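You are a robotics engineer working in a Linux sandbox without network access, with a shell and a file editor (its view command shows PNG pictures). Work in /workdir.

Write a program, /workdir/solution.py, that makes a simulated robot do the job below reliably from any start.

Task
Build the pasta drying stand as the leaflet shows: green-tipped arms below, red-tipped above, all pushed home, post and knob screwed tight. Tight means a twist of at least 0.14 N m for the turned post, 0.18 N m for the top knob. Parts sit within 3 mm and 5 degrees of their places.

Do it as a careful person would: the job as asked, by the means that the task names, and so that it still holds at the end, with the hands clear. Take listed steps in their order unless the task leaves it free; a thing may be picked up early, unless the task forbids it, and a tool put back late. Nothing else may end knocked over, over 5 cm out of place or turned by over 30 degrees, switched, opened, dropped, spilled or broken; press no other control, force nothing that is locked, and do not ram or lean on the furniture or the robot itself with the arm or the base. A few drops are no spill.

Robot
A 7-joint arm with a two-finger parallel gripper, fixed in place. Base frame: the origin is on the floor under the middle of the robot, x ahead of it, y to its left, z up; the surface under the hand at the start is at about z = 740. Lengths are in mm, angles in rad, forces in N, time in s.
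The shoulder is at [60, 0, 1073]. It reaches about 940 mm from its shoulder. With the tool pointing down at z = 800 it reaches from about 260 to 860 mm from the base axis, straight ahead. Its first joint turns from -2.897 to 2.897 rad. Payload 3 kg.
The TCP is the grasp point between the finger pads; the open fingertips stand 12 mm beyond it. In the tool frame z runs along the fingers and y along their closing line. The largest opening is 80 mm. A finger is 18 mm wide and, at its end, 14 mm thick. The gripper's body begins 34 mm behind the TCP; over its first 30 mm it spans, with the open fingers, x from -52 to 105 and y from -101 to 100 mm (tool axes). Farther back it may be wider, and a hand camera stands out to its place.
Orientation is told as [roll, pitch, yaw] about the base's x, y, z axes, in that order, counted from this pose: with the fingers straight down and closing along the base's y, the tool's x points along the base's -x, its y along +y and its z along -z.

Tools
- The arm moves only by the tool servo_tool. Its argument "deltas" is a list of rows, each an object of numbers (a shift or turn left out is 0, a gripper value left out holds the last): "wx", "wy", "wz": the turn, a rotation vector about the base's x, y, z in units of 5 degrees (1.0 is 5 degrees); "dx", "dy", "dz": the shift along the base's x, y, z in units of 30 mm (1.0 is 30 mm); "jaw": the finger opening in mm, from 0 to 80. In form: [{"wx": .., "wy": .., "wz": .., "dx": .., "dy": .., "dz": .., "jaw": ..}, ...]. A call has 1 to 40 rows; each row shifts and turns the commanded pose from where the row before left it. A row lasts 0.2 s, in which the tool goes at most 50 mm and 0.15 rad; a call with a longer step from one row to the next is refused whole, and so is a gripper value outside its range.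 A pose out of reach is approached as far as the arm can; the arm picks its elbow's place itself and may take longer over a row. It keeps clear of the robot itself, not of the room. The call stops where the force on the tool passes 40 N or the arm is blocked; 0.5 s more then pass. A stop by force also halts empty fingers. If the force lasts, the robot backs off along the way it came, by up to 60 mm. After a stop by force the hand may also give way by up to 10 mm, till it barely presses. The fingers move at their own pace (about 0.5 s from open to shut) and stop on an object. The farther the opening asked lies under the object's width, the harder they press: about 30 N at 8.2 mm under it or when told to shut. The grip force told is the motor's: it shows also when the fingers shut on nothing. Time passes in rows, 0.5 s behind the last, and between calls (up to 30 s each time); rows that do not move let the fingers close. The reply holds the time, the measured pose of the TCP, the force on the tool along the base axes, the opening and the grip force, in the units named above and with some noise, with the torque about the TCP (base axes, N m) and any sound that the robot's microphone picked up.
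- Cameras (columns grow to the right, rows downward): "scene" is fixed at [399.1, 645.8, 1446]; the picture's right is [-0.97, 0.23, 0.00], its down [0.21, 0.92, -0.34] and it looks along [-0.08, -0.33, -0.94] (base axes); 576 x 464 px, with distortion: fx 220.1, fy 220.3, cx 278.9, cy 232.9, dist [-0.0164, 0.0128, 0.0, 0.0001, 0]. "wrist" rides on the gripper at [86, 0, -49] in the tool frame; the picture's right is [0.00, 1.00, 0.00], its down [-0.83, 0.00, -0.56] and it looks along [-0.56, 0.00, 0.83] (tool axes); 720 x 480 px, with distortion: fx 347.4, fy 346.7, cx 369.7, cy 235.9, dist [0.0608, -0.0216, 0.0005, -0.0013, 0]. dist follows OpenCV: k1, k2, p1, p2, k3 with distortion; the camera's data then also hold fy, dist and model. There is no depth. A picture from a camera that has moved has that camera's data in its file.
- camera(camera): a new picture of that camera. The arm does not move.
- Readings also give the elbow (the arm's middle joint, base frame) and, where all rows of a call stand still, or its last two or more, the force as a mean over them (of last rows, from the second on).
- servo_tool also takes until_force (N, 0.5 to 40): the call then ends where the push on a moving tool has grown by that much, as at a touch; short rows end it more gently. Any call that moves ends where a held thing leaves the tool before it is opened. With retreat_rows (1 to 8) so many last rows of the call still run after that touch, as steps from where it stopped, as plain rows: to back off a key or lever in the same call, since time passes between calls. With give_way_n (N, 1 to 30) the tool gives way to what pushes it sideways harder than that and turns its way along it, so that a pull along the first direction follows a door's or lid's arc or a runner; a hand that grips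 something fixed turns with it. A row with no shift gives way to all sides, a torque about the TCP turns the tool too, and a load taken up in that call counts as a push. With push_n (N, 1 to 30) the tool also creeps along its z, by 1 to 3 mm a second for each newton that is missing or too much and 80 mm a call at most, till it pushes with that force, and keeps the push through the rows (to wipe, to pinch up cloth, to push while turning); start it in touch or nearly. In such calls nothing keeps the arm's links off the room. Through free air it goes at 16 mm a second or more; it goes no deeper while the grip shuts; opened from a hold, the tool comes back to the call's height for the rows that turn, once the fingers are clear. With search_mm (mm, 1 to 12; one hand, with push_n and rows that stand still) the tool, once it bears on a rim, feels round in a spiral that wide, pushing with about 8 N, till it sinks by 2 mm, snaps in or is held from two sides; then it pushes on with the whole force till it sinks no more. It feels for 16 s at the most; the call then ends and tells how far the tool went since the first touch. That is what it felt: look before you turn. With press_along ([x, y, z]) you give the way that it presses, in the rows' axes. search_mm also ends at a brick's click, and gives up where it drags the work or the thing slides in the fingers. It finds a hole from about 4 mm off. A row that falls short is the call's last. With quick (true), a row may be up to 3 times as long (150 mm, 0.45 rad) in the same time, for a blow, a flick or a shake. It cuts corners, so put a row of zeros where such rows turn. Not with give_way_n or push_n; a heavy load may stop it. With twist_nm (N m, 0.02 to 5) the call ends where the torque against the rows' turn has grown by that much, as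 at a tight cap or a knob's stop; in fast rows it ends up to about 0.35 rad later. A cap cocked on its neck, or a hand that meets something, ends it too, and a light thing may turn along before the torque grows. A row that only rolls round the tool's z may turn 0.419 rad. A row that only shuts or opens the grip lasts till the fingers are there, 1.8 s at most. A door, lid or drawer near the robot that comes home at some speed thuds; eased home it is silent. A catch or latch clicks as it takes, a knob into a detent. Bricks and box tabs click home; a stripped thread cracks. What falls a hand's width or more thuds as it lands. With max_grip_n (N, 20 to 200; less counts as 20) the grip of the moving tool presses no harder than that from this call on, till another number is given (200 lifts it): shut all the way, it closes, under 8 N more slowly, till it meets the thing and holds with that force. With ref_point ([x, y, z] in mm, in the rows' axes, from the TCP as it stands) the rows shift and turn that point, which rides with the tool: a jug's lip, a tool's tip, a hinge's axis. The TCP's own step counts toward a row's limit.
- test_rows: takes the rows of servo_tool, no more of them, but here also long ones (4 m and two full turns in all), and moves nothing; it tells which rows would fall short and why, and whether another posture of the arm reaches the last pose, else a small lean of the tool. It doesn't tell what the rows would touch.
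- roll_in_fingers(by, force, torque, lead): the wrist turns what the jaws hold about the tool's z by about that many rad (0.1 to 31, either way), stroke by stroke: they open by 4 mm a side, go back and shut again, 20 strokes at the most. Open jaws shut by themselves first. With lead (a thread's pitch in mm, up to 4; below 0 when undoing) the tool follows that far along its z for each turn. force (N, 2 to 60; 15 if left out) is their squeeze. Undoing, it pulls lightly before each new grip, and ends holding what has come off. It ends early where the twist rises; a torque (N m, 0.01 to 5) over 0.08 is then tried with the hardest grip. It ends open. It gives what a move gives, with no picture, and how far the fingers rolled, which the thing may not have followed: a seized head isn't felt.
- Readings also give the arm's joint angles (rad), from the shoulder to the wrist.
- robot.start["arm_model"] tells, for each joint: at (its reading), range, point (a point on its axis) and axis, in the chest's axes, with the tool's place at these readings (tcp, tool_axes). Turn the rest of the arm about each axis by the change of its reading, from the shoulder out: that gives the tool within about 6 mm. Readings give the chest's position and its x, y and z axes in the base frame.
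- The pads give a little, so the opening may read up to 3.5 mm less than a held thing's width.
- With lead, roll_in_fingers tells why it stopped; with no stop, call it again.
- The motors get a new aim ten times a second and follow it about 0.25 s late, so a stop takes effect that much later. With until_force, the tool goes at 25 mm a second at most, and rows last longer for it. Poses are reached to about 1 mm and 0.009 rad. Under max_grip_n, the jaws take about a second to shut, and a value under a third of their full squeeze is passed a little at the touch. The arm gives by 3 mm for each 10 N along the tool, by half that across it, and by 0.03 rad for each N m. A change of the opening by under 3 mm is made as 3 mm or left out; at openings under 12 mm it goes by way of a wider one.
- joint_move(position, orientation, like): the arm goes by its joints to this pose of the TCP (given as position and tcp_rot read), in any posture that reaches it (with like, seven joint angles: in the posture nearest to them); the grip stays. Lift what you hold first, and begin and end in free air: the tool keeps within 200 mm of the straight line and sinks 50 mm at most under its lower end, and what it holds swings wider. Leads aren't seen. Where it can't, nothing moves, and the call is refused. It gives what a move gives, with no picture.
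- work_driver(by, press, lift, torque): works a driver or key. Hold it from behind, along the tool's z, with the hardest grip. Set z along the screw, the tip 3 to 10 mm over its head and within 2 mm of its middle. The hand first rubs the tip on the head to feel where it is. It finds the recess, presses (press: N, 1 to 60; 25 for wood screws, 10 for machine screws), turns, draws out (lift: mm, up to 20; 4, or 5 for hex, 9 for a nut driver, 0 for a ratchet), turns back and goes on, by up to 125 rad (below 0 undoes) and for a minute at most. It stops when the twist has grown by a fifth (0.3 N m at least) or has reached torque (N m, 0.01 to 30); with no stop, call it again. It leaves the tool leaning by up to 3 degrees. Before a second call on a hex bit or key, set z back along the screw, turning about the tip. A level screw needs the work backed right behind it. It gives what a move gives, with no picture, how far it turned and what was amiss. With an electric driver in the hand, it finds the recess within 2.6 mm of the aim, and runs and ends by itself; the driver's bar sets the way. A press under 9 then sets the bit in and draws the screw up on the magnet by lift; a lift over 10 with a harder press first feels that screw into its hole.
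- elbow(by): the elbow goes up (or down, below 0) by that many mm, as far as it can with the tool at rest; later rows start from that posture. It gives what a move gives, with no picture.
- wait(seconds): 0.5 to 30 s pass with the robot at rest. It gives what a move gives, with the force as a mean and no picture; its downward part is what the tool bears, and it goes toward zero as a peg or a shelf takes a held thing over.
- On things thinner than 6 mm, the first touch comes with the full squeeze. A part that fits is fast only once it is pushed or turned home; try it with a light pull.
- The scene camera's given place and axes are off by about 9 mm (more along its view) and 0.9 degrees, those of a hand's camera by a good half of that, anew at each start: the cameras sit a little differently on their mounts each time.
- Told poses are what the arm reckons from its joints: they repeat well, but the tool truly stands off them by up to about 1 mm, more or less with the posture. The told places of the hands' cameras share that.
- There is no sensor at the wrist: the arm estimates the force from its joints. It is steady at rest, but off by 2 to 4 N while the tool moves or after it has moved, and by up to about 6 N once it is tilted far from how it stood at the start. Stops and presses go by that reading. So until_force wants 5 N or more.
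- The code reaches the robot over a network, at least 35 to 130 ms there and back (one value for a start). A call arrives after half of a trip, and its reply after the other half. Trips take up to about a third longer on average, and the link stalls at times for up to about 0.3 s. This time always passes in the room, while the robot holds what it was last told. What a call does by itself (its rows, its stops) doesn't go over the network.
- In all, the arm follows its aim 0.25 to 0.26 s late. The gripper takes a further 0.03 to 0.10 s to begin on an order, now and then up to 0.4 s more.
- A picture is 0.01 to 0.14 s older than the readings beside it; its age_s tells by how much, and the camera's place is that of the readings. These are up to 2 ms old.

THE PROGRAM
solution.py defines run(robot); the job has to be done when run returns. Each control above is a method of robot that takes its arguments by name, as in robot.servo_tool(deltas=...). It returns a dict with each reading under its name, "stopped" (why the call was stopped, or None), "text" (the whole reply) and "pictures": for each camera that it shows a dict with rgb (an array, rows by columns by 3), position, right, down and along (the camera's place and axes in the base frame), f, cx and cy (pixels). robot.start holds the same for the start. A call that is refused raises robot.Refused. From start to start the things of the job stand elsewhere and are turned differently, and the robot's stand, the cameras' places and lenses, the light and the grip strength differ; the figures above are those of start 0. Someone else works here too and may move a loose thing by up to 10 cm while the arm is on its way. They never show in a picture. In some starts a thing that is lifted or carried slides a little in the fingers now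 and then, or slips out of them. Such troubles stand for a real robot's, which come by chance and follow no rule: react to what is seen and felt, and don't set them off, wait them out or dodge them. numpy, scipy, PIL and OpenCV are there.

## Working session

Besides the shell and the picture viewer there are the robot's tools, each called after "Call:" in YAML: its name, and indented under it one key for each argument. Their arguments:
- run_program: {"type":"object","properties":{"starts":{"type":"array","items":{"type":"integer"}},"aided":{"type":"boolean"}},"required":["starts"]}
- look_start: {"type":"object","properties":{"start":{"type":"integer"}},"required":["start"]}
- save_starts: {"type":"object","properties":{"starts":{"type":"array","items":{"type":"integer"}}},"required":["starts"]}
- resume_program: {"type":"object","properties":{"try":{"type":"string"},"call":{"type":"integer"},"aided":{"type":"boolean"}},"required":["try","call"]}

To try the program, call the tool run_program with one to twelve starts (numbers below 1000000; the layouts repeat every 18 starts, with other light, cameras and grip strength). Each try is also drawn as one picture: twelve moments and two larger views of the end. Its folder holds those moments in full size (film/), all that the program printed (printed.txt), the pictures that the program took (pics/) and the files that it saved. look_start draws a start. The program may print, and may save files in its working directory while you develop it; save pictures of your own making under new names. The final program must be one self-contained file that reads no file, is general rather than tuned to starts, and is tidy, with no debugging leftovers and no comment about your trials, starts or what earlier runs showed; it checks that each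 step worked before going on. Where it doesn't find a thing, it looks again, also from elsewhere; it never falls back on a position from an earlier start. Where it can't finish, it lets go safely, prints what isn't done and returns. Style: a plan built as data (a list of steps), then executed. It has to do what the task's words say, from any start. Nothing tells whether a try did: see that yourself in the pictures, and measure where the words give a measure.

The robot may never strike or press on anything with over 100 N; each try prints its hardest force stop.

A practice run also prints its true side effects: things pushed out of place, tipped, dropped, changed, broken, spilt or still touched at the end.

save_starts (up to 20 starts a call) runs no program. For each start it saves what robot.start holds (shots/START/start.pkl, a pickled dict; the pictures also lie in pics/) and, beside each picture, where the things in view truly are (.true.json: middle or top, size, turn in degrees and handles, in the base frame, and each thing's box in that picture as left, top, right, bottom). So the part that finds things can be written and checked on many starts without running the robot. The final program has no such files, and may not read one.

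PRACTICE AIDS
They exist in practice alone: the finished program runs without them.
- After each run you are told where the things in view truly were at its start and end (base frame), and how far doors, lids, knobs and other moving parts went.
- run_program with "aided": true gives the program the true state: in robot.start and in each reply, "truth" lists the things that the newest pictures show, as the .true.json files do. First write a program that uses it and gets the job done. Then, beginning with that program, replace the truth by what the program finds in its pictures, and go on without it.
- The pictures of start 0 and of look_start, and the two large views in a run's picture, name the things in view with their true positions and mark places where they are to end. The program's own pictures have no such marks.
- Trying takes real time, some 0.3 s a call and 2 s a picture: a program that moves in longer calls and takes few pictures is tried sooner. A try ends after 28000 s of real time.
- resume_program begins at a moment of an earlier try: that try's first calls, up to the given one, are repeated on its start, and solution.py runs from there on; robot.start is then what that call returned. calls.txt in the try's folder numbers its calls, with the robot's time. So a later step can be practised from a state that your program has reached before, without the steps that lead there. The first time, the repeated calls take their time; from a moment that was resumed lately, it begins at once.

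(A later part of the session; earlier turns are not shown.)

```bash
cd /workdir && cat src/c_vision.py
```

```text
# ------------------------------------------------------------------------------------- vision

def ramp(values, zero, one):
    return np.clip((values - zero) / (one - zero), 0, 1)


def sample(image, pixels):
    """The image at a two-dimensional array of (column, row) places."""
    return cv2.remap(image, pixels.astype(np.float32), None, cv2.INTER_LINEAR, borderMode=cv2.BORDER_REPLICATE)


def materials(rgb):
    """For each material, how much each pixel looks like it."""
    smooth = cv2.GaussianBlur(rgb, (0, 0), 0.8)
    red, green, blue = np.log(smooth + 8).transpose(2, 0, 1)
    tint, hue = np.hypot(red - green, green - blue), np.degrees(np.arctan2(green - blue, red - green))
    table = ramp(blue - red, 0.05, 0.16) * ramp(green - red, -0.05, 0.02)
    level = np.median(smooth[..., 1][table > 0.5]) if table.mean() > 0.02 else np.median(smooth[..., 1])
    light = smooth[..., 1] / level
    pale = 0.5 * ramp(light, 0.2, 0.5) + 0.5 * ramp(light, 1.0, 1.5)
    maps = {"table": table,
            "white": ramp(tint, 0.15, 0.07) * pale,
            "paper": ramp(tint, 0.26, 0.16) * ramp(blue - red, 0.16, 0.05) * pale,
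            "wood": ramp(tint, 0.18, 0.3) * ramp(hue + 6 * ramp(light, 0.3, 0.9), 50, 56) * ramp(hue, 95, 80),
            "red": ramp(tint, 0.4, 0.65) * ramp(np.abs(hue), 27, 18),
            "green": ramp(tint, 0.25, 0.45) * ramp(np.abs(hue - 132), 35, 22)}
    brown = ramp(red - blue, 0.02, 0.14) * ramp(light, 1.1, 0.7)
    plain = (1 - maps["wood"]) * (1 - maps["red"] * ramp(light, 0.1, 0.2)) * (1 - maps["green"])
    maps["dark"] = np.maximum(brown, ramp(light, 0.2, 0.1)) * plain
    maps["steel"] = 1 - table
    maps["bright"] = 0.4 * maps["white"] + 0.8 * np.log(np.maximum(light, 0.8))
    return {name: values.astype(np.float32) for name, values in maps.items()}


def camera_place(picture):
    return frame(picture["position"], picture["right"], picture["along"])


class View:
    """One picture of the hand's camera."""

    def __init__(self, picture, eyes, tool, hand_things):
        self.eyes, self.tool, self.hand_things = eyes, tool, hand_things
        self.told = camera_place(picture)
        self.focal = np.array([picture["f"], picture.get("fy", picture["f"])])
        self.centre = np.array([picture["cx"], picture["cy"]])
        self.distortion = picture.get("dist", np.zeros(5))
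        self.rgb = picture["rgb"].astype(np.float32)
        self.maps = materials(self.rgb * eyes.balance)

    @property
    def camera(self):
        return self.told @ self.eyes.mount

    def pixels(self, local):
        """Where points, given in the camera's frame, show; far outside for those out of view."""
        flat = local[..., :2] / np.maximum(local[..., 2:], 1e-3)
        flat = flat / np.maximum(norm(flat, axis=-1, keepdims=True) / 1.6, 1)
        (x, y), square = np.moveaxis(flat, -1, 0), (flat ** 2).sum(axis=-1)
        k1, k2, p1, p2, k3 = self.distortion
        scale = 1 + square * (k1 + square * (k2 + square * k3)) + 2 * p1 * y + 2 * p2 * x
        return np.stack([x * scale + p2 * square, y * scale + p1 * square], axis=-1) * self.focal + self.centre

    def project(self, points):
        return self.pixels(apply(inv(self.camera), points))

    def shows(self, pixels, border=0):
        return ((pixels >= border) & (pixels <= np.array(self.rgb.shape[1::-1]) - 1 - border)).all(axis=-1)

    def cover(self, things):
        """The pixels that the things hide."""
        mask = np.zeros(self.rgb.shape[:2], np.uint8)
        for thing in things:
            for piece in thing.part.pieces:
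                hull = cv2.convexHull(self.project(apply(thing.place, piece.points)).astype(np.int32))
                cv2.fillConvexPoly(mask, hull, 1)
        return cv2.dilate(mask, np.ones((7, 7))).astype(np.float32)

    def outline(self, thing, piece, bodies):
        """Points on the piece's outline that nothing hides, and the outward normals in the picture."""
        camera = self.camera
        local = apply(inv(camera) @ thing.place, piece.points)
        local = local[local[:, 2] > 5]
        if len(local) < 4:
            return np.zeros((0, 3)), np.zeros((0, 2))
        flat = local[:, :2] / local[:, 2:]
        loop = cv2.convexHull(flat.astype(np.float32), returnPoints=False).ravel()
        loop = np.r_[loop, loop[0]]
        arc = np.r_[0, np.cumsum(norm(np.diff(flat[loop], axis=0), axis=1))] * self.focal[0]
        steps = np.arange(1, arc[-1] - 1, max(3, arc[-1] / 300))
        rays = np.column_stack([flat, 1 / local[:, 2]])[loop]
        here, ahead = (np.column_stack([np.interp(s, arc, values) for values in rays.T]) for s in (steps, steps + 0.5))
        here, ahead = (np.column_stack([r[:, :2], np.ones(len(r))]) / r[:, 2:] for r in (here, ahead))
        keep = self.shows(self.pixels(here), 5)
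        points, tangents = apply(camera, here[keep]), self.pixels(ahead[keep]) - self.pixels(here[keep])
        keep = np.ones(len(points), bool)
        for other, body in bodies:
            if body is not piece or other is not thing:
                back = inv(other.place)
                entry = body.entry(apply(back, origin(camera)), apply(back, points))
                keep &= entry > (1e6 if body.material in (piece.material, "finger") else 0.995)
        return points[keep], unit(tangents[keep])[:, ::-1] * (1, -1)

    def hole_evidence(self, hub):
        """Above 0 where the hub's low and high holes are as its pose says, below where they are swapped."""
        tone = np.log(cv2.GaussianBlur(self.rgb, (0, 0), 0.8).sum(axis=2) + 20)
        spot = np.vstack([np.c_[np.zeros(12), ring(radius, 12)] for radius in (1.5, 3.5, 5.5, 7.5)])
        evidence = 0.0
        for face in range(8):
            side = hub.place @ pose(turn=Z * face * np.pi / 4) @ pose(X * HUB_FLAT)
            facing = axis(side, 0) @ unit(origin(self.camera) - apply(side, Z * 26))
            pixels = np.array([self.project(apply(side, spot + Z * height)) for height in HOLE_HEIGHTS])
            if facing > 0.15 and self.shows(pixels).all():
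                low, high = sample(tone, pixels).std(axis=1) + 0.01
                evidence += facing * np.log(low / high) * (-1) ** face
        return evidence

    def pin_evidence(self, post):
        """How much the place of the post's pin shows the streaks of polished steel."""
        side = unit(np.cross(axis(post.place), post.middle - origin(self.camera)))
        spine = apply(post.place, np.outer(np.arange(POST_WOOD + 12, POST_LENGTH - 10, 4), Z))
        pixels = self.project(spine[:, None] + np.outer(np.arange(-4, 5), side))
        other = np.max([sample(self.maps[name], pixels) for name in ("table", "wood", "dark")], axis=0)
        contrast = sample(np.log(self.rgb.sum(axis=2) + 20), pixels).std(axis=1)
        return np.median(contrast) * (1 - other).mean() * self.shows(pixels).all()

    def edges(self, points, normals, material, reach):
        """How far along each normal the material ends, in pixels, and how clear that edge is.

        With a reach (mm) the edge is sought that far by colour; without, close by and exactly."""
        local = apply(inv(self.camera), points)
        spans = np.clip(max(reach, 0.7) * self.focal[0] / local[:, 2], 2.5, 60)[:, None]
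        ticks = np.arange(-np.ceil(spans.max()) - 4, np.ceil(spans.max()) + 4.1, 0.5)
        places = self.pixels(local)[:, None] + ticks[:, None] * normals[:, None]
        likeness = cv2.blur(sample(self.maps[material], places), (5, 1))
        drop = likeness[:, :-12] - likeness[:, 12:]
        colours = cv2.GaussianBlur(sample(self.rgb, places), (5, 1), 1.0)
        slope = norm(colours[:, 7:-5] - colours[:, 5:-7], axis=2)
        ticks, rows = ticks[6:-6], np.arange(len(points))
        if material == "steel":
            drop = np.maximum(drop, 0.3)
        cue = slope if reach == 0 else drop * (1 + ramp(slope, 0, 40))
        best = np.argmax(cue * (np.abs(ticks) <= spans) * (1 - 0.4 * (ticks / spans) ** 2), axis=1).clip(1, len(ticks) - 2)
        before, peak, after = (cue[rows, best + k] for k in (-1, 0, 1))
        offsets = ticks[best] + 0.5 * np.clip((after - before) / np.maximum(2 * (2 * peak - before - after), 1e-6), -0.5, 0.5)
        clarity = ramp(drop[rows, best], 0.05, 0.3) * ramp(slope[rows, best], 2, 10)
        return offsets, clarity * self.shows(places[rows, best + 6], 3)


@dataclass
class Fit:
    motion: np.ndarray      # takes the things from where they were thought to be to where they are
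    support: dict           # by material: the share of the outline that lies on an edge
    share: float = 0.0      # the same for the whole outline

    @property
    def quality(self):
        return np.mean(list(self.support.values())) if self.support else 0.0


class Eyes:
    """Finds and measures things with the hand's camera, whose mount it also calibrates."""

    def __init__(self, robot, hand):
        self.robot, self.hand = robot, hand
        self.seat = inv(hand.place) @ camera_place(robot.start["pictures"]["wrist"])    # as told, on the tool
        self.mount = np.eye(4)      # from the told place to the true one
        self.balance = np.ones(3, np.float32)
        self.calibrated = False

    def look(self):
        hand = self.hand
        picture = self.robot.camera(camera="wrist")["pictures"]["wrist"]
        tool = camera_place(picture) @ inv(self.seat)
        things = [Thing(fingers(hand.gap), tool)] + ([hand.held.moved(tool)] if hand.held else [])
        return View(picture, self, tool, things)

    def set_balance(self, views):
        """Takes the camera's colour cast out of these and all later views, going by the table's colour."""
        table = np.vstack([view.rgb[view.maps["table"] > 0.5] for view in views])
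        if len(table):
            balance = TABLE_COLOUR / np.median(table, axis=0)
            self.balance = (balance / balance.mean()).astype(np.float32)
            for view in views:
                view.maps = materials(view.rgb * self.balance)

    def fit(self, views, things, basis, spread, reach=10.0, hiders=(), mount_spread=(0,) * 6):
        """Moves the things as one body till their outlines lie on the edges in the views.

        The spreads are the expected shifts and turns of the things, along the axes of basis, and
        of the camera on its mount; reach is how far the edges may be from where they are expected."""
        spread = np.r_[spread, mount_spread] * np.tile(np.repeat([1, DEG], 3), 2)
        state, mount = np.zeros(12), self.mount
        for share in (1, 1, 0.6, 0.35, 0.2, 0.1, 0, 0, 0):
            motion = basis @ pose(*(state * spread)[:6].reshape(2, 3)) @ inv(basis)
            rows, offsets, clarity, kinds = self.measure(views, [thing.moved(motion) for thing in things],
                                                         motion @ basis, reach * share, hiders)
            if len(offsets) < 12:
                self.mount = mount
                return Fit(np.eye(4), {})
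            rows, change = rows * spread, np.zeros(12)
            weight = clarity * min(1, 150 * len(views) / len(offsets))
            for width in (8, 4, 2, 1) if share else (2, 1, 1):
                misses = (offsets - rows @ change) / (width * (0.6 + reach * share / 5))
                weighted = rows.T * (weight / (1 + misses ** 2) ** 2)
                change = np.linalg.solve(weighted @ rows + np.eye(12), weighted @ offsets - state)
            state += change
            self.mount = mount @ pose(*(state * spread)[6:].reshape(2, 3))
        on_edge = clarity * ramp(np.abs(offsets - rows @ change), 2.0, 1.0)
        support = {kind: on_edge[kinds == kind].mean() for kind in set(kinds.tolist()) if (kinds == kind).sum() > 7}
        return Fit(basis @ pose(*(state * spread)[:6].reshape(2, 3)) @ inv(basis), support, on_edge.mean())

    def best_fit(self, views, things, starts, basis, spread, reach, hiders=()):
        """The best of the fits that begin with each of the starts, which are motions of the things."""
        fits = [self.fit(views, [thing.moved(start) for thing in things], basis, spread, reach, hiders)
                for start in starts]
        return max((Fit(fit.motion @ start, fit.support, fit.share) for fit, start in zip(fits, starts)),
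                   key=lambda fit: fit.share)

    def slide(self, views, guesses, reach, hiders=(), lean=0):
        """Slides each guess over the table to its edges.  Gives the one that fits best, and how well.

        With a lean (degrees) it may also rise and tilt, as where it rests on something else."""
        results = []
        for guess in guesses:
            spin = 0 if guess.part in (FOOT, KNOB) and not guess.lying else 10
            fit = self.fit(views, [guess], pose(guess.middle), (reach, reach, lean, lean, lean, spin), reach, hiders)
            results.append((guess.moved(fit.motion), fit.quality))
        thing, quality = max(results, key=lambda result: result[1])
        if thing.part is POST and len(views) > 1:       # its wood looks alike from both ends
            ways = [thing, Thing(POST, thing.place @ pose(Z * POST_WOOD, X * np.pi))]
            thing = max(ways, key=lambda way: sum(view.pin_evidence(way) for view in views))
        return thing, quality

    @staticmethod
    def measure(views, things, basis, reach, hiders):
        """For each outline point: how it moves with the things and the mount, and where its edge is."""
        found = [(np.zeros((0, 12)), [], [], [])]
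        parts = [thing.part for thing in things]
        for view in views:
            around = things + list(hiders) + [thing for thing in view.hand_things if thing.part not in parts]
            bodies = [(thing, piece) for thing in around for piece in thing.part.pieces]
            for thing, piece in bodies[:sum(len(part.pieces) for part in parts)]:
                points, normals = view.outline(thing, piece, bodies) if piece.material else ([], [])
                if len(points):
                    local = apply(inv(view.camera), points)
                    pull = np.column_stack([((view.pixels(local + step / 100) - view.pixels(local)) * normals).sum(axis=1) * 100
                                            for step in np.eye(3)])
                    turned_pull = pull @ view.camera[:3, :3].T @ basis[:3, :3]
                    rows = np.hstack([turned_pull, np.cross(apply(inv(basis), points), turned_pull),
                                      -pull, -np.cross(local, pull)])
                    offsets, clarity = view.edges(points, normals, piece.material, reach)
                    scale = np.minimum(local[:, 2] / 130, 1)        # close by, a pixel is finer than the model
                    found.append((rows * scale[:, None], offsets * scale, clarity, [piece.material] * len(points)))
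        return [np.concatenate(column) for column in zip(*found)]


def ring(radius, count=16):
    return np.array([heading(a)[:2] * radius for a in np.arange(count) * 2 * np.pi / count])


def strip(first, last, *sides):
    return grid(np.linspace(first, last, 2 + int(abs(last - first) / 12)), sides)


class Chart:
    """The views joined into a map of the materials in a level plane."""

    CELL = 2.5

    def __init__(self, views, height, centre, radius, hiders=()):
        self.corner = centre[:2] - radius
        ticks = np.arange(0, 2 * radius, self.CELL)
        points = np.stack(np.broadcast_arrays(self.corner[0] + ticks, self.corner[1] + ticks[:, None], height), axis=-1)
        self.maps, total = dict.fromkeys(views[0].maps, 0), 1e-9
        for view in views:
            pixels = view.project(points)
            steepness = np.abs(unit(points - origin(view.camera))[..., 2])
            weight = view.shows(pixels) * (1 - sample(view.cover([*view.hand_things, *hiders]), pixels)) * steepness ** 12
            self.maps = {name: values + weight * sample(view.maps[name], pixels) for name, values in self.maps.items()}
            total = total + weight
        self.maps = {name: (values / total).astype(np.float32) for name, values in self.maps.items()}

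    def table(self):
        """The outline of the table top."""
        mask = cv2.morphologyEx((self.maps["table"] > 0.5).astype(np.uint8), cv2.MORPH_CLOSE, np.ones((5, 5)))
        mask = cv2.morphologyEx(mask, cv2.MORPH_OPEN, np.ones((9, 9)))
        patches = cv2.findContours(mask, cv2.RETR_EXTERNAL, cv2.CHAIN_APPROX_SIMPLE)[0]
        if not patches:
            raise Setback("the table is not in view")
        hull = cv2.convexHull(max(patches, key=cv2.contourArea))
        return (hull * self.CELL + self.corner).astype(np.float32)

    def matches(self, pattern, turns, table, count, apart):
        """The best places and turns for a pattern, a list of (material, present or not, points)."""
        inside = np.zeros(self.maps["table"].shape, np.uint8)
        cv2.fillConvexPoly(inside, ((table - self.corner) / self.CELL).astype(np.int32), 1)
        seeds = np.argwhere((self.maps[pattern[0][0]] > 0.4) & (inside > 0))[:, ::-1]
        seeds = seeds[::1 + len(seeds) // 6000]
        if not len(seeds):
            return []
        scores = np.ones((len(turns), len(seeds)))
        for index, turn in enumerate(turns):
            for material, present, points in pattern:
                share = sample(self.maps[material], seeds[:, None] + points @ pose(turn=Z * turn)[:2, :2].T / self.CELL).mean(axis=1)
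                scores[index] *= share if present else 1 - share
        best, turn, found = scores.max(axis=0), np.asarray(turns)[scores.argmax(axis=0)], []
        places = seeds * self.CELL + self.corner
        while len(found) < count and best.max() > 0.2:
            index = best.argmax()
            found.append((places[index], turn[index], best[index]))
            best = np.where(norm(places - places[index], axis=1) < apart, 0, best)
        return found


def arm_pattern(part):
    shaft = (-25, 25 - part.length)
    return [(part.pieces[1].material, True, strip(-8, 8, 0)), ("wood", True, strip(*shaft, 0)),
            ("wood", False, strip(*shaft, -13, 13))]


def on_side(part, height, way=X):
    return frame(Z * height - way * part.length / 2, Z, way)


# For each part: its pattern from above, the turns to try, and the poses it may have in the pattern.
ALL_ROUND = np.arange(0, 360, 4) * DEG
LOOKS = {
    LEAFLET: ([("paper", True, strip(0, 10, *range(-195, 196, 30))),
               ("table", True, strip(-35, -22, *range(-195, 196, 30))),
               ("paper", False, strip(-5, 10, -245, -230)), ("paper", False, strip(-5, 10, 230, 245))],
              ALL_ROUND, [pose(-X * 10, Y * LEAFLET_LEAN)]),
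    FOOT: ([("white", True, np.vstack([ring(30), ring(66)])), ("white", False, ring(94))], [0], [pose()]),
    POST: ([("wood", True, strip(-60, 60, -9, 0, 9)), ("wood", False, strip(-60, 60, -28, 28)),
            ("wood", False, grid((-92, 92), (-10, 10)))],
           ALL_ROUND, [frame(Z * 18 - X * POST_WOOD / 2, Z, X)]),
    HUB: ([("dark", True, np.vstack([ring(12), ring(22)])), ("dark", False, ring(50)), ("wood", False, ring(22))],
          [0], [pose(turn=Z * turn * DEG) for turn in (0, 15, 30)]),
    KNOB: ([("wood", True, np.vstack([ring(4), ring(10)])), ("wood", False, ring(26))], [0], [pose()]),
    **{part: (arm_pattern(part), ALL_ROUND,
              [frame((TIP_LENGTH / 2 - part.length, 0, height), Z, X) for height in (RACK_HEIGHT, 6)])
       for part in (GREEN, RED)}}


def resting_poses(thing):
    """The ways in which a thing may have come to rest where it is."""
    part, spot = thing.part, pose([*thing.middle[:2], TABLE_Z])
    if part in (HUB, KNOB):
        lies = LOOKS[part][2] + [on_side(part, part.width / 2, heading(a)) for a in np.arange(0, 360, 20) * DEG]
    else:
        way = heading(bearing(axis(thing.place)))
        lies = [on_side(part, height, way) for height in ((18,) if part is POST else (RACK_HEIGHT, 6))]
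    return [Thing(part, spot @ lie) for lie in lies]
```

```bash
cd /workdir && cat src/d_motion.py
```

```text
# ------------------------------------------------------------------- kinematics and clearance

HAND_DOWN = np.diag([-1.0, 1.0, -1.0])
HIGH_REACH = 400.0, 680.0       # how near and how far the hand goes while it is high up


def balls(radius, xs, ys, zs):
    return grid(xs, ys, zs, [radius])


HAND_BALLS = np.vstack([balls(16, (-36, -12, 12, 30), np.linspace(-85, 85, 8), (-50, -85)),
                        balls(20, (58, 87), (-8, 8), (-54,)),
                        balls(25, (-60, 60), (0,), (-125,)),
                        balls(48, (0,), (0,), (-125, -165, -207, -245))])


def finger_balls(gap):
    one = np.vstack([balls(0, (-9, 0, 9), (0, 14), (12,)), balls(7, (-2, 2), (7,), (5, -5)), balls(11, (0,), (13,), (-22,))])
    return np.vstack([(one + (0, gap / 2, 0, 0)) * (1, side, 1, 1) for side in (-1, 1)])


def room_for(tools, tool_balls, obstacles):
    """For each pose of the tool, the least distance from its balls to the obstacles and the table."""
    centres = tool_balls[:, :3] @ tools[:, :3, :3].transpose(0, 2, 1) + tools[:, None, :3, 3]
    distances = [centres[..., 2] - TABLE_Z] + [thing.distance(centres) for thing in obstacles]
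    return (np.min(distances, axis=0) - tool_balls[:, 3]).min(axis=1)


def part_balls(thing):
    rows = [(*apply(thing.place, Z * z), piece.high[1]) for piece in thing.part.pieces
            for z in np.linspace(piece.low[2], piece.high[2], 2 + int((piece.high[2] - piece.low[2]) / 15))]
    return np.array(rows)


class Kinematics:
    """The arm's own model, worked out for many postures at once."""

    def __init__(self, start):
        model = start["arm_model"]
        chest_x, _, chest_z = start["chest axes"]
        chest = frame(start["chest position"], chest_x, chest_z)
        self.rest = np.array(model["at"])
        self.low, self.high = np.transpose(model["range"])
        self.points = apply(chest, model["point"])
        self.axes = unit(np.array(model["axis"]) @ chest[:3, :3].T)
        self.tool = chest @ frame(model["tcp"], model["tool_axes"][0], model["tool_axes"][2])
        self.shoulder = self.points[0]

    def outward(self, point):
        """The level line from the shoulder to a point."""
        return (point - self.shoulder) * (1, 1, 0)

    def forward(self, joints):
        """The tool's poses, and a point and the axis of each joint."""
        motion = np.tile(np.eye(4), (len(joints), 1, 1))
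        points, axes = [], []
        for point, line, change in zip(self.points, self.axes, (joints - self.rest).T):
            points.append(motion[:, :3, :3] @ point + motion[:, :3, 3])
            axes.append(motion[:, :3, :3] @ line)
            step = np.tile(np.eye(4), (len(joints), 1, 1))
            step[:, :3, :3] = Rotation.from_rotvec(np.outer(change, line)).as_matrix()
            step[:, :3, 3] = point - step[:, :3, :3] @ point
            motion = motion @ step
        return motion @ self.tool, np.stack(points, axis=1), np.stack(axes, axis=1)

    def solve(self, goals, seeds, margin=0.2):
        """The postures near the seeds that reach the goals, and whether each does."""
        goals, low, high = np.array(goals), self.low + margin, self.high - margin
        joints = np.clip(seeds, low, high)
        reached, busy = np.zeros(len(joints), bool), np.arange(len(joints))
        for _ in range(60):
            tools, points, axes = self.forward(joints[busy])
            turn = Rotation.from_matrix(goals[busy, :3, :3] @ tools[:, :3, :3].transpose(0, 2, 1)).as_rotvec()
            error = np.hstack([(goals[busy, :3, 3] - tools[:, :3, 3]) / 300, turn])
            reached[busy] = norm(error, axis=1) < 1e-3
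            jacobian = np.concatenate([np.cross(axes, tools[:, None, :3, 3] - points) / 300, axes], axis=2)
            ease = np.tile([1, 1, 0.5, 1, 1, 1, 1], (len(busy), 1))
            for _ in range(2):
                eased = jacobian * ease[..., None]
                square = eased.transpose(0, 2, 1) @ eased + 1e-3 * np.eye(6)
                step = ease * (eased @ np.linalg.solve(square, error[..., None]))[..., 0]
                ease = ease * ~np.where(step < 0, joints[busy] <= low, joints[busy] >= high)
            step *= 0.4 / np.maximum(np.abs(step).max(axis=1, keepdims=True), 0.4)
            joints[busy] = np.clip(joints[busy] + step, low, high)
            busy = busy[~reached[busy]]
            if not len(busy):
                break
        return joints, reached

    def seeds(self, goal):
        """Postures to solve from: with the elbow up and to either side, or with the wrist bent."""
        out = bearing(self.outward(origin(goal)))
        if axis(goal)[2] > -0.5:
            side = np.sign(np.cross(heading(out), axis(goal))[2])
            return [[out - 0.4 * side, 0.5, 0, 2, -side * twist, 1.5, roll]
                    for twist in (-1.3, 1.3) for roll in (-2.4, -0.8, 0.8)]
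        roll = wrap(out - bearing(-axis(goal, 0)) + 0.8) - 0.8
        rolls = [angle for angle in roll + np.array([0, -2, 2]) * np.pi if self.low[6] - 1.2 < angle < self.high[6] + 1.2]
        return [[out - swivel, 0.5, swivel, 2, 0, 1, angle] for swivel in (0, -1.2, 1.2) for angle in rolls]

    def awkwardness(self, joints):
        """Grows as the elbow leaves the top of its circle and as joints near their ends."""
        _, points, _ = self.forward(joints)
        side = unit(np.cross(points[:, 4] - self.shoulder, Z))
        swing = np.abs(((points[:, 3] - self.shoulder) * side).sum(axis=1))
        slack = np.minimum(joints - self.low, self.high - joints)
        stretch = np.maximum(1.0 - joints[:, 3], 0)
        return swing / 60 + 8 * np.maximum(0.5 - slack, 0).sum(axis=1) + 25 * stretch ** 2 + np.abs(joints[:, 2]) / 2

    def clearance(self, joints, tool_balls, obstacles):
        """For each posture, the least distance from the arm to the obstacles and to the table."""
        tools, points, axes = self.forward(joints)
        elbow, wrist = points[:, 3], points[:, 4]
        links = [(wrist + axes[:, 5] * 85, 47), (wrist + axes[:, 5] * 85 - axes[:, 4] * 70, 45),
                 ((wrist + tools[:, :3, 3] - tools[:, :3, 2] * 207) / 2, 52), (wrist, 57)]
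        links += [(wrist + (elbow - wrist) * share, 65) for share in (0.25, 0.5, 0.75, 1.0)]
        on_tool = tool_balls[:, :3] @ tools[:, :3, :3].transpose(0, 2, 1) + tools[:, None, :3, 3]
        centres = np.concatenate([on_tool, np.stack([centre for centre, _ in links], axis=1)], axis=1)
        radii = np.r_[tool_balls[:, 3], [radius for _, radius in links]]
        over_table = (centres[..., 2] - TABLE_Z - radii).min(axis=1)
        apart = np.full(len(joints), 100.0)
        for thing in obstacles:
            apart = np.minimum(apart, (thing.distance(centres) - radii).min(axis=1))
        return apart, over_table


# ------------------------------------------------------------------------------------ the hand

class Hand:
    """The robot's controls in terms of poses; keeps track of the aim and of what is held."""

    def __init__(self, robot):
        self.robot = robot
        self.kinematics = Kinematics(robot.start)
        self.held = None        # a Thing, placed in the tool's frame
        self.note(robot.start)
        self.aim = self.place

    def note(self, reply):
        self.reply = reply
        self.place = pose(reply["position"])
        self.place[:3, :3] = Rotation.from_euler("xyz", reply["tcp_rot"]).as_matrix() @ HAND_DOWN
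        self.joints = np.array(reply["joint angles"])
        self.force, self.torque = np.array(reply["wrist_force"]), np.array(reply["ft_torque"])
        self.gap = reply["finger_gap"]
        if reply["stopped"]:
            self.aim = self.place

    def check_hold(self):
        if self.held and self.gap < self.held.part.width * 0.6 - 2:
            name, self.held = self.held.part.name, None
            raise Setback(f"the {name} slipped out of the fingers")

    def follow(self, aims, step=40.0, swing=0.14, jaw=None, **options):
        """Moves the tool through the poses.  Tells whether it got there without a stop."""
        rows = []
        for aim in aims:
            shift, turn = difference(self.aim, aim)
            count = int(np.ceil(max(norm(shift) / step, norm(turn) / swing, 1)))
            values = np.r_[shift / 30, turn / (5 * DEG)] / count
            row = dict(zip(("dx", "dy", "dz", "wx", "wy", "wz"), values.tolist()))
            rows += [row if jaw is None else dict(row, jaw=float(jaw))] * count
            self.aim = aim
        for first in range(0, len(rows), 40):
            self.note(self.robot.servo_tool(deltas=rows[first:first + 40], **options))
            self.check_hold()
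            if self.reply["stopped"]:
                return False
        return True

    def go(self, aim, **options):
        """A straight move on which nothing should be met."""
        if not self.follow([aim], **options):
            raise Setback(f"a move was stopped: {self.reply['stopped']}")

    def shift(self, by, **options):
        self.go(pose(by) @ self.aim, **options)

    def feel(self, by, force=8, step=4):
        """A slow move that ends at a touch.  Tells whether there was one."""
        return not self.follow([pose(by) @ self.aim], step=step, until_force=force)

    def settle(self, goal, point=(0, 0, 0)):
        """Goes to a pose and trims the aim till a point of the tool reads right."""
        self.go(goal, step=20)
        for _ in range(5):
            error = apply(goal, point) - apply(self.place, point)
            if norm(error) < 0.45 or norm(origin(self.aim) - origin(goal)) > 2.5:
                break
            self.shift(error * 0.7)

    def set_jaw(self, opening, squeeze=200):
        """A limit on the grip, even a high one, makes it shut gently.  A force stop halts it, so it is told again."""
        for _ in range(3):
            if self.follow([self.aim], jaw=opening, max_grip_n=squeeze):
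                break

    def release(self, opening):
        """Lets go.  A pad that clings keeps the fingers short of the opening, and is rocked free."""
        self.held = None
        self.set_jaw(opening)
        for tilt in (3, 4, 5):
            if opening - self.gap > 1.05:
                self.follow([self.aim @ pose(turn=Y * side * tilt * DEG) for side in (1, -1, 0)])

    def swing_to(self, joints):
        """A move by the joints, which also fixes the elbow's place."""
        goal = self.kinematics.forward(joints[None])[0][0]
        with warnings.catch_warnings():
            warnings.simplefilter("ignore")     # Euler angles are not unique for a level hand
            angles = Rotation.from_matrix(goal[:3, :3] @ HAND_DOWN).as_euler("xyz")
        reply = self.robot.joint_move(position=origin(goal).tolist(), orientation=angles.tolist(), like=joints.tolist())
        self.aim = goal
        self.note(reply)
        self.check_hold()
        if self.reply["stopped"]:
            raise Setback(f"a move was stopped: {self.reply['stopped']}")

    def roll(self, **options):
        """Screws down what is between the fingers.  Tells how far they rolled and why they stopped."""
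        self.note(self.robot.roll_in_fingers(**options))
        self.aim = self.place
        rolled = re.search(r"fingers rolled: (-?[\d.]+)", self.reply["text"])
        return float(rolled[1]) if rolled else 0.0, self.reply["stopped"]

    @property
    def body(self):
        """The hand and what it holds, as balls in the tool's frame."""
        return np.vstack([HAND_BALLS, finger_balls(self.gap)] + ([part_balls(self.held)] if self.held else []))

    def choose(self, options, obstacles, room=20.0):
        """The best of the options, each a cost and a run of tool poses that ends at the work.

        Gives its index and the posture for its first pose."""
        if not options:
            raise NoRoom("there is no room for the fingers")
        kinematics = self.kinematics
        trials = [(index, seed) for index, (_, run) in enumerate(options) for seed in kinematics.seeds(run[-1])]
        indices, joints = np.array([index for index, _ in trials]), np.array([seed for _, seed in trials])
        strain, apart = np.zeros(len(trials)), np.full(len(trials), np.inf)
        for stage in reversed(range(len(options[0][1]))):
            joints, reached = kinematics.solve([options[index][1][stage] for index in indices], joints)
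            indices, joints, strain, apart = (values[reached] for values in (indices, joints, strain, apart))
            if not len(indices):
                raise NoRoom("the place is out of reach")
            distance, over_table = kinematics.clearance(joints, HAND_BALLS, obstacles)
            apart = np.minimum(apart, np.where(over_table < 1, -1, distance))
            strain = np.maximum(strain, kinematics.awkwardness(joints))
        crowding = 20 * np.maximum(1 - apart / room, 0) ** 2 + np.where(apart < 1, 1000, 0)
        way = np.abs(joints - self.joints).sum(axis=1) / 5
        best = np.argmin(np.array([options[index][0] for index in indices]) + strain + crowding + way)
        if apart[best] < 1:
            raise NoRoom("there is no room for the hand")
        return indices[best], joints[best]

    def raised(self, joints, height):
        """The poses and postures on the way up to a height, drawing in or out where the reach calls for it."""
        kinematics = self.kinematics
        start = kinematics.forward(joints[None])[0][0]
        rise, out = max(height - origin(start)[2], 0), kinematics.outward(origin(start))
        inward = unit(out) * np.clip(norm(out) - np.clip(norm(out), *HIGH_REACH), -rise / 2, rise)
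        run = [start] + between(start, pose(Z * rise - inward) @ start, 1 + int(rise / 25))
        postures, reached = kinematics.solve(run, np.tile(joints, (len(run), 1)), margin=0.03)
        return run[-1], postures, reached.all()

    def travel(self, joints, obstacles):
        """Goes to a posture: up as far as needed, across by the joints, and down."""
        kinematics, body = self.kinematics, self.body
        routes = []
        for height in TABLE_Z + np.array([0, 130, 190, 250, 310, 370, 430]):
            (top, up, can_rise), (_, down, can_sink) = self.raised(self.joints, height), self.raised(joints, height)
            if can_rise and can_sink:
                across = np.linspace(up[-1], down[-1], 3 + int(np.abs(down[-1] - up[-1]).max() / 0.05))
                upright = np.minimum(*kinematics.clearance(np.vstack([up, down]), body, obstacles))
                ends = min(upright[0], upright[len(up)], 10)
                room = min(np.minimum(*kinematics.clearance(across, body, obstacles)).min(), 30)
                routes.append((min(room, upright.min() - ends + 30) - height / 1000, top, across))
                if room == 30 and upright.min() >= ends:
                    break
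        if not routes or max(route[0] for route in routes) < 5:
            raise NoRoom("there is no free way for the arm")
        _, top, across = max(routes, key=lambda route: route[0])
        if norm(origin(top) - origin(self.place)) > 5:
            self.go(top)
        self.swing(across)
        goal = kinematics.forward(joints[None])[0][0]
        if norm(origin(goal) - origin(self.aim)) > 2:
            self.go(goal)

    def swing(self, postures):
        """A move by the joints, split till the robot takes it and the tool keeps near a straight line."""
        tools = self.kinematics.forward(postures)[0]
        path = tools[:, :3, 3]
        stray = norm(path - np.linspace(path[0], path[-1], len(path)), axis=1).max()
        sag = min(path[0, 2], path[-1, 2]) - path[:, 2].min()
        if stray < 120 and sag < 25:
            with suppress(self.robot.Refused):
                return self.swing_to(postures[-1])
        if len(path) < 4:
            return self.go(tools[-1])
        half = len(path) // 2
        self.swing(postures[:half + 1])
        self.swing(postures[half:])
```

```bash
cd /workdir && cat src/e_scene.py
```

```text
# -------------------------------------------------------------------------- what is on the table

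STOCK = {POST: 1, GREEN: 4, RED: 4, HUB: 1, KNOB: 1}
GOOD_FIT, CLEAR_FIT = 0.4, 0.75     # shares of an outline that lie on edges


class Scene:
    """Knows where the things are, and looks for them with the hand's camera."""

    def __init__(self, hand, eyes):
        self.hand, self.eyes = hand, eyes
        self.table = None
        self.stand = np.eye(4)
        self.built = [Thing(FOOT, SEAT[FOOT])]      # placed in the stand's frame
        self.loose, self.leaflet, self.racks = [], [], {}
        self.sweeps = 0

    @property
    def standing(self):
        return [thing.moved(self.stand) for thing in self.built]

    def fitted(self, part):
        return [thing for thing in self.built if thing.part is part]

    def obstacles(self, *left_out):
        things = self.standing + self.loose + self.leaflet + list(self.racks.values())
        return [thing for thing in things if thing not in left_out and thing.part not in left_out]

    def outlying(self, spots, farthest):
        """By how much spots on the table are too near or far for the arm, or too near the edge or the leaflet."""
        reach = norm(self.hand.kinematics.outward(spots), axis=1)
        inside = np.array([cv2.pointPolygonTest(self.table, tuple(spot[:2]), True) for spot in spots])
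        return [450 - reach, reach - farthest, 100 - inside, 170 - self.leaflet[0].distance(spots)]

    def open_places(self, thing):
        """The thing's pose in the nearest open spot, turned every way."""
        shifts = grid(np.arange(-600, 601, 20), np.arange(-600, 601, 20), [0])
        spots = thing.middle + shifts
        lack = self.outlying(spots, 680) + [290 - norm((spots - origin(self.stand))[:, :2], axis=1)]
        lack += [3 * (thing.part.length / 2 + 30 - other.distance(spots)) for other in self.obstacles(thing)]
        shift = shifts[np.argmin(norm(shifts, axis=1) + 10 * np.maximum(lack, 0).sum(axis=0))]
        return [pose(shift) @ about(thing.middle, Z * turn * DEG) @ thing.place for turn in range(0, 360, 15)]

    def visit(self, options, *left_out):
        """Takes the hand to the first pose of the option that suits the arm best.  Gives that option's index."""
        hand = self.hand
        index, joints = hand.choose(options, self.obstacles(*left_out))
        hand.travel(joints, self.obstacles())
        return index

    def look_at(self, point, yaw, height, side=0.0):
        """A picture of a point from so high over it; yaw 0 looks away from the robot."""
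        inward, options = bearing(-self.hand.kinematics.outward(point)), []
        for change in (0, -20, 20, -40, 40):
            back = heading(inward + (yaw + change) * DEG)
            place = point + Z * height + back * (0.6 * height - 56) + np.cross(Z, back) * side
            options.append((abs(change) / 10, [frame(place, back, -Z)]))
        self.visit(options)
        return self.eyes.look()

    def sweep(self):
        """Pictures from high up, as far to either side as the table goes; from other places each time."""
        kinematics = self.hand.kinematics
        first = bearing(kinematics.outward(origin(self.stand if self.leaflet else self.hand.place)))
        turn, reach = ((0, 500), (-0.2, 450), (0.15, 540))[self.sweeps % 3]
        self.sweeps += 1

        def look(step):
            out = heading(first + turn + step * 0.55)
            place = kinematics.shoulder * (1, 1, 0) + out * reach + Z * (TABLE_Z + 440)
            self.visit([(0, [frame(place, -out, -Z - out * 0.25)])])
            return self.eyes.look()

        views = [look(0)]
        for steps, side in (((1, 2, 3), -1), ((-1, -2, -3), 0)):
            view = views[0]
            for step in steps:
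                if np.array_split(view.maps["table"], 3, axis=1)[side].mean() < 0.25:
                    break
                view = look(step)
                views.append(view)
        return views

    def chart(self, views, hiders=()):
        return Chart(views, TABLE_Z + 20, self.hand.kinematics.shoulder, 1100, hiders)

    def find(self, views, chart, part, count=1, known=()):
        """The likeliest things of a kind in the views, apart from the known ones."""
        pattern, turns, lies = LOOKS[part]
        results = []
        for place, turn, score in chart.matches(pattern, turns, self.table, count + 3, max(part.width, 20)):
            guesses = [Thing(part, pose([*place, TABLE_Z], Z * turn) @ lie) for lie in lies]
            thing, quality = self.eyes.slide(views, guesses, 25 if part in (LEAFLET, FOOT) else 10, known)
            results.append((score * quality, thing))
        found = []
        for merit, thing in sorted(results, key=lambda result: -result[0]):
            if merit > 0.15 and all(other.distance(thing.middle) > 3 for other in [*known, *found]):
                found.append(thing)
        return found[:count]

    def missing(self, part):
        """How many parts of a kind are neither in the stand nor known to lie on the table."""
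        return STOCK[part] - sum(thing.part is part for thing in self.built + self.loose)

    def survey(self):
        """Finds the stand and, if the hand is empty and does not block the view, the loose parts."""
        views = self.sweep()
        if not self.leaflet:
            self.eyes.set_balance(views)
            chart = self.chart(views)
            self.table = chart.table()
            self.leaflet = self.find(views, chart, LEAFLET)
        feet = self.find(views, self.chart(views, self.leaflet), FOOT)
        if not feet or not self.leaflet:
            raise Setback("the foot or the leaflet is not to be seen")
        self.stand = pose(origin(feet[0].place) - origin(self.stand)) @ self.stand
        if self.eyes.calibrated:
            self.inspect(reach=20)
        else:
            views = self.calibrate(views)
            self.leaflet = [self.eyes.slide(views, self.leaflet, 20)[0]]
        if not self.hand.held:
            self.find_loose(views)

    def find_loose(self, views):
        chart, before, self.loose = self.chart(views, self.leaflet + self.standing), self.loose, []
        for part in STOCK:
            found = self.find(views, chart, part, self.missing(part), self.obstacles(RACK)) if self.missing(part) else []
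            self.loose += found
            if len(found) == 4 and part not in self.racks:
                middle = np.mean([thing.middle for thing in found], axis=0) * (1, 1, 0) + Z * TABLE_Z
                self.racks[part] = Thing(RACK, frame(middle, axis(found[0].place), Z))
        if self.sweeps > 1:
            for thing in self.loose:
                if all(thing.offset(old.place) > 8 for old in before):
                    self.examine(thing)

    def examine(self, thing):
        """Looks from three sides at a thing that has been moved or dropped, to tell how it lies."""
        views = [self.look_at(thing.middle, yaw, 300 if thing.part.length > 100 else 220) for yaw in (-70, 0, 70)]
        hiders = self.obstacles(thing, RACK, LEAFLET)
        flat, flat_quality = self.eyes.slide(views, resting_poses(thing), 15, hiders)
        leaning, leaning_quality = self.eyes.slide(views, resting_poses(flat)[:2] + [flat], 15, hiders, lean=8)
        thing.place = (leaning if leaning_quality > flat_quality + 0.08 else flat).place

    def calibrate(self, far_views):
        """Works out the camera's place on its mount from the foot seen from all round."""
        eyes, centre = self.eyes, apply(self.stand, Z * FOOT_TOP)
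        near_views = [self.look_at(centre, *where) for where in
                      ((-100, 130), (-90, 270, 110), (0, 270, -110), (10, 130), (130, 270), (140, 130))]
        views = far_views + near_views
        for reach in (25, 6):
            fit = eyes.fit(views, self.standing, self.stand, (20, 20, 0, 0, 0, 0), reach, mount_spread=(6, 6, 6, 0.8, 0.8, 0.8))
            self.stand = fit.motion @ self.stand
        if fit.quality < 0.7:
            eyes.mount = np.eye(4)
            raise Setback("the camera could not be calibrated on the foot")
        eyes.calibrated = True
        return views

    def stand_motion(self, views, things, reach, spin=0):
        """How the stand has slid and turned, going by these parts of it."""
        hiders = self.standing[len(things):]
        turns = (0, -15, 15) if spin and reach > 10 else (0,)
        fit = self.eyes.best_fit(views, things, [about(origin(self.stand), Z * turn * DEG) for turn in turns],
                                 self.stand, (reach, reach, 0, 0, 0, spin), reach, hiders)
        if fit.support.get("bright", 0) < 0.85:     # the rim's three edges are easily mixed up
            toward = heading(bearing(origin(views[0].camera) - origin(self.stand)))
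            fit = self.eyes.best_fit(views, things, [pose(toward * nudge) @ fit.motion for nudge in (0, -5, 5)],
                                     self.stand, (3, 3, 0, 0, 0, spin), 1.5, hiders)
        if fit.support.get("bright", 0) < GOOD_FIT:
            raise Setback("the foot is not where it was")
        return fit.motion

    def fit_stand(self, views, reach):
        """Corrects the stand's place, and its turn by the hub or, more exactly, by the arms."""
        core = len(SEAT)
        self.stand = self.stand_motion(views, self.standing[:core], reach, 8 if self.fitted(HUB) else 0) @ self.stand
        if self.standing[core:]:
            fit = self.eyes.fit(views, self.standing[core:], self.stand, (0, 0, 3, 0, 0, 4), 12, self.standing[:core])
            if fit.quality > GOOD_FIT:
                self.stand = self.stand @ pose(turn=Z * bearing(axis(fit.motion, 0)))

    def foot_shift(self, view, limit=6):
        """How far the foot is from where it is thought to be."""
        shift = origin(self.stand_motion([view], self.standing[:1], 10))
        if norm(shift) > limit:
            raise Setback("the foot is not where it was")
        return shift

    def inspect(self, reach=15):
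        """Measures the stand from three sides, looking past what is held."""
        side = 110 if self.hand.held else 0
        views = [self.look_at(apply(self.stand, Z * FOOT_TOP), yaw, 310, side) for yaw in (-80, 0, 80)]
        self.fit_stand(views, reach)
        if self.fitted(HUB) and not self.fitted(GREEN):
            if sum(view.hole_evidence(self.fitted(HUB)[0].moved(self.stand)) for view in views) < 0:
                self.stand = self.stand @ pose(turn=Z * np.pi / 4)
        return views

    def confirm_top(self):
        """Makes sure that the last part put on the stand is there.  Gives how far it is over its seat."""
        views = self.inspect()
        *others, top = self.standing
        fit = self.eyes.fit(views, [top], top.place, (1, 1, 4, 1, 1, 0), 6, others)
        if fit.quality < GOOD_FIT:
            self.built.pop()
            raise Setback(f"the {top.part.name} is not on the stand")
        return origin(inv(self.stand @ SEAT[top.part]) @ fit.motion @ top.place)[2]

    def seen_hold(self, view, least=0.6):
        """Where the camera sees the held part, in the tool's frame; None if it cannot be made out."""
        held = self.hand.held.moved(view.tool)

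        def fit(slides, reach):
            starts = [view.tool @ pose((x, 0, z), Y * pitch * DEG) @ inv(view.tool) for x, z, pitch in slides]
            slid, swung = (self.eyes.best_fit([view], [held], starts, view.tool, (6, 0.7, 3, 0, pitch, 0.5), reach)
                           for pitch in (0, 4))
            has_swung = norm(difference(np.eye(4), swung.motion)[1]) > 2 * DEG and swung.share > slid.share - 0.02
            return swung if has_swung else slid

        best = fit([(0, 0, 0)], 10)
        if best.share < CLEAR_FIT:
            far = fit(grid((0, -12, 12, -24), (0, -6, 6, 14), (0, -12, 12)), 6)
            if far.share > best.share + 0.12:
                best = far
            elif held.part in (HUB, KNOB):      # against a dark ground their fits drift
                best.motion = np.eye(4)
        return inv(view.tool) @ best.motion @ held.place if best.share > least else None

    def check_hold(self, view):
        """Follows a slide or swing of the held part, where it is more than the picture's own error.

        Gives how far the part has slid between the pads."""
        held, seen = self.hand.held, self.seen_hold(view)
        before = held.place
        if seen is not None:
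            shift, turn = difference(held.place, seen)
            doubt = 2 if held.part is not HUB else 4
            if abs(turn[1]) > doubt * DEG:
                held.place = pose(shift * (1, 0, 1)) @ about(origin(held.place), Y * turn[1]) @ held.place
            else:
                held.place = pose(shift * (1, 0, 1) * (np.abs(shift) > doubt)) @ held.place
        return norm(origin(held.place @ inv(before)))

    def locate(self, thing):
        """Measures a loose thing from close by.  Gives the motion from where it was thought to be."""
        view = self.eyes.look()
        upright_hub = thing.part is HUB and not thing.lying
        guesses = [thing.moved(about(thing.middle, Z * turn * DEG)) for turn in ((0, -15, 15) if upright_hub else (0,))]
        seen, quality = self.eyes.slide([view], guesses, 10, self.obstacles(thing, RACK, LEAFLET))
        if quality < GOOD_FIT:
            raise Setback(f"the {thing.part.name} is not where it was")
        motion, thing.place = seen.place @ inv(thing.place), seen.place
        return motion
```

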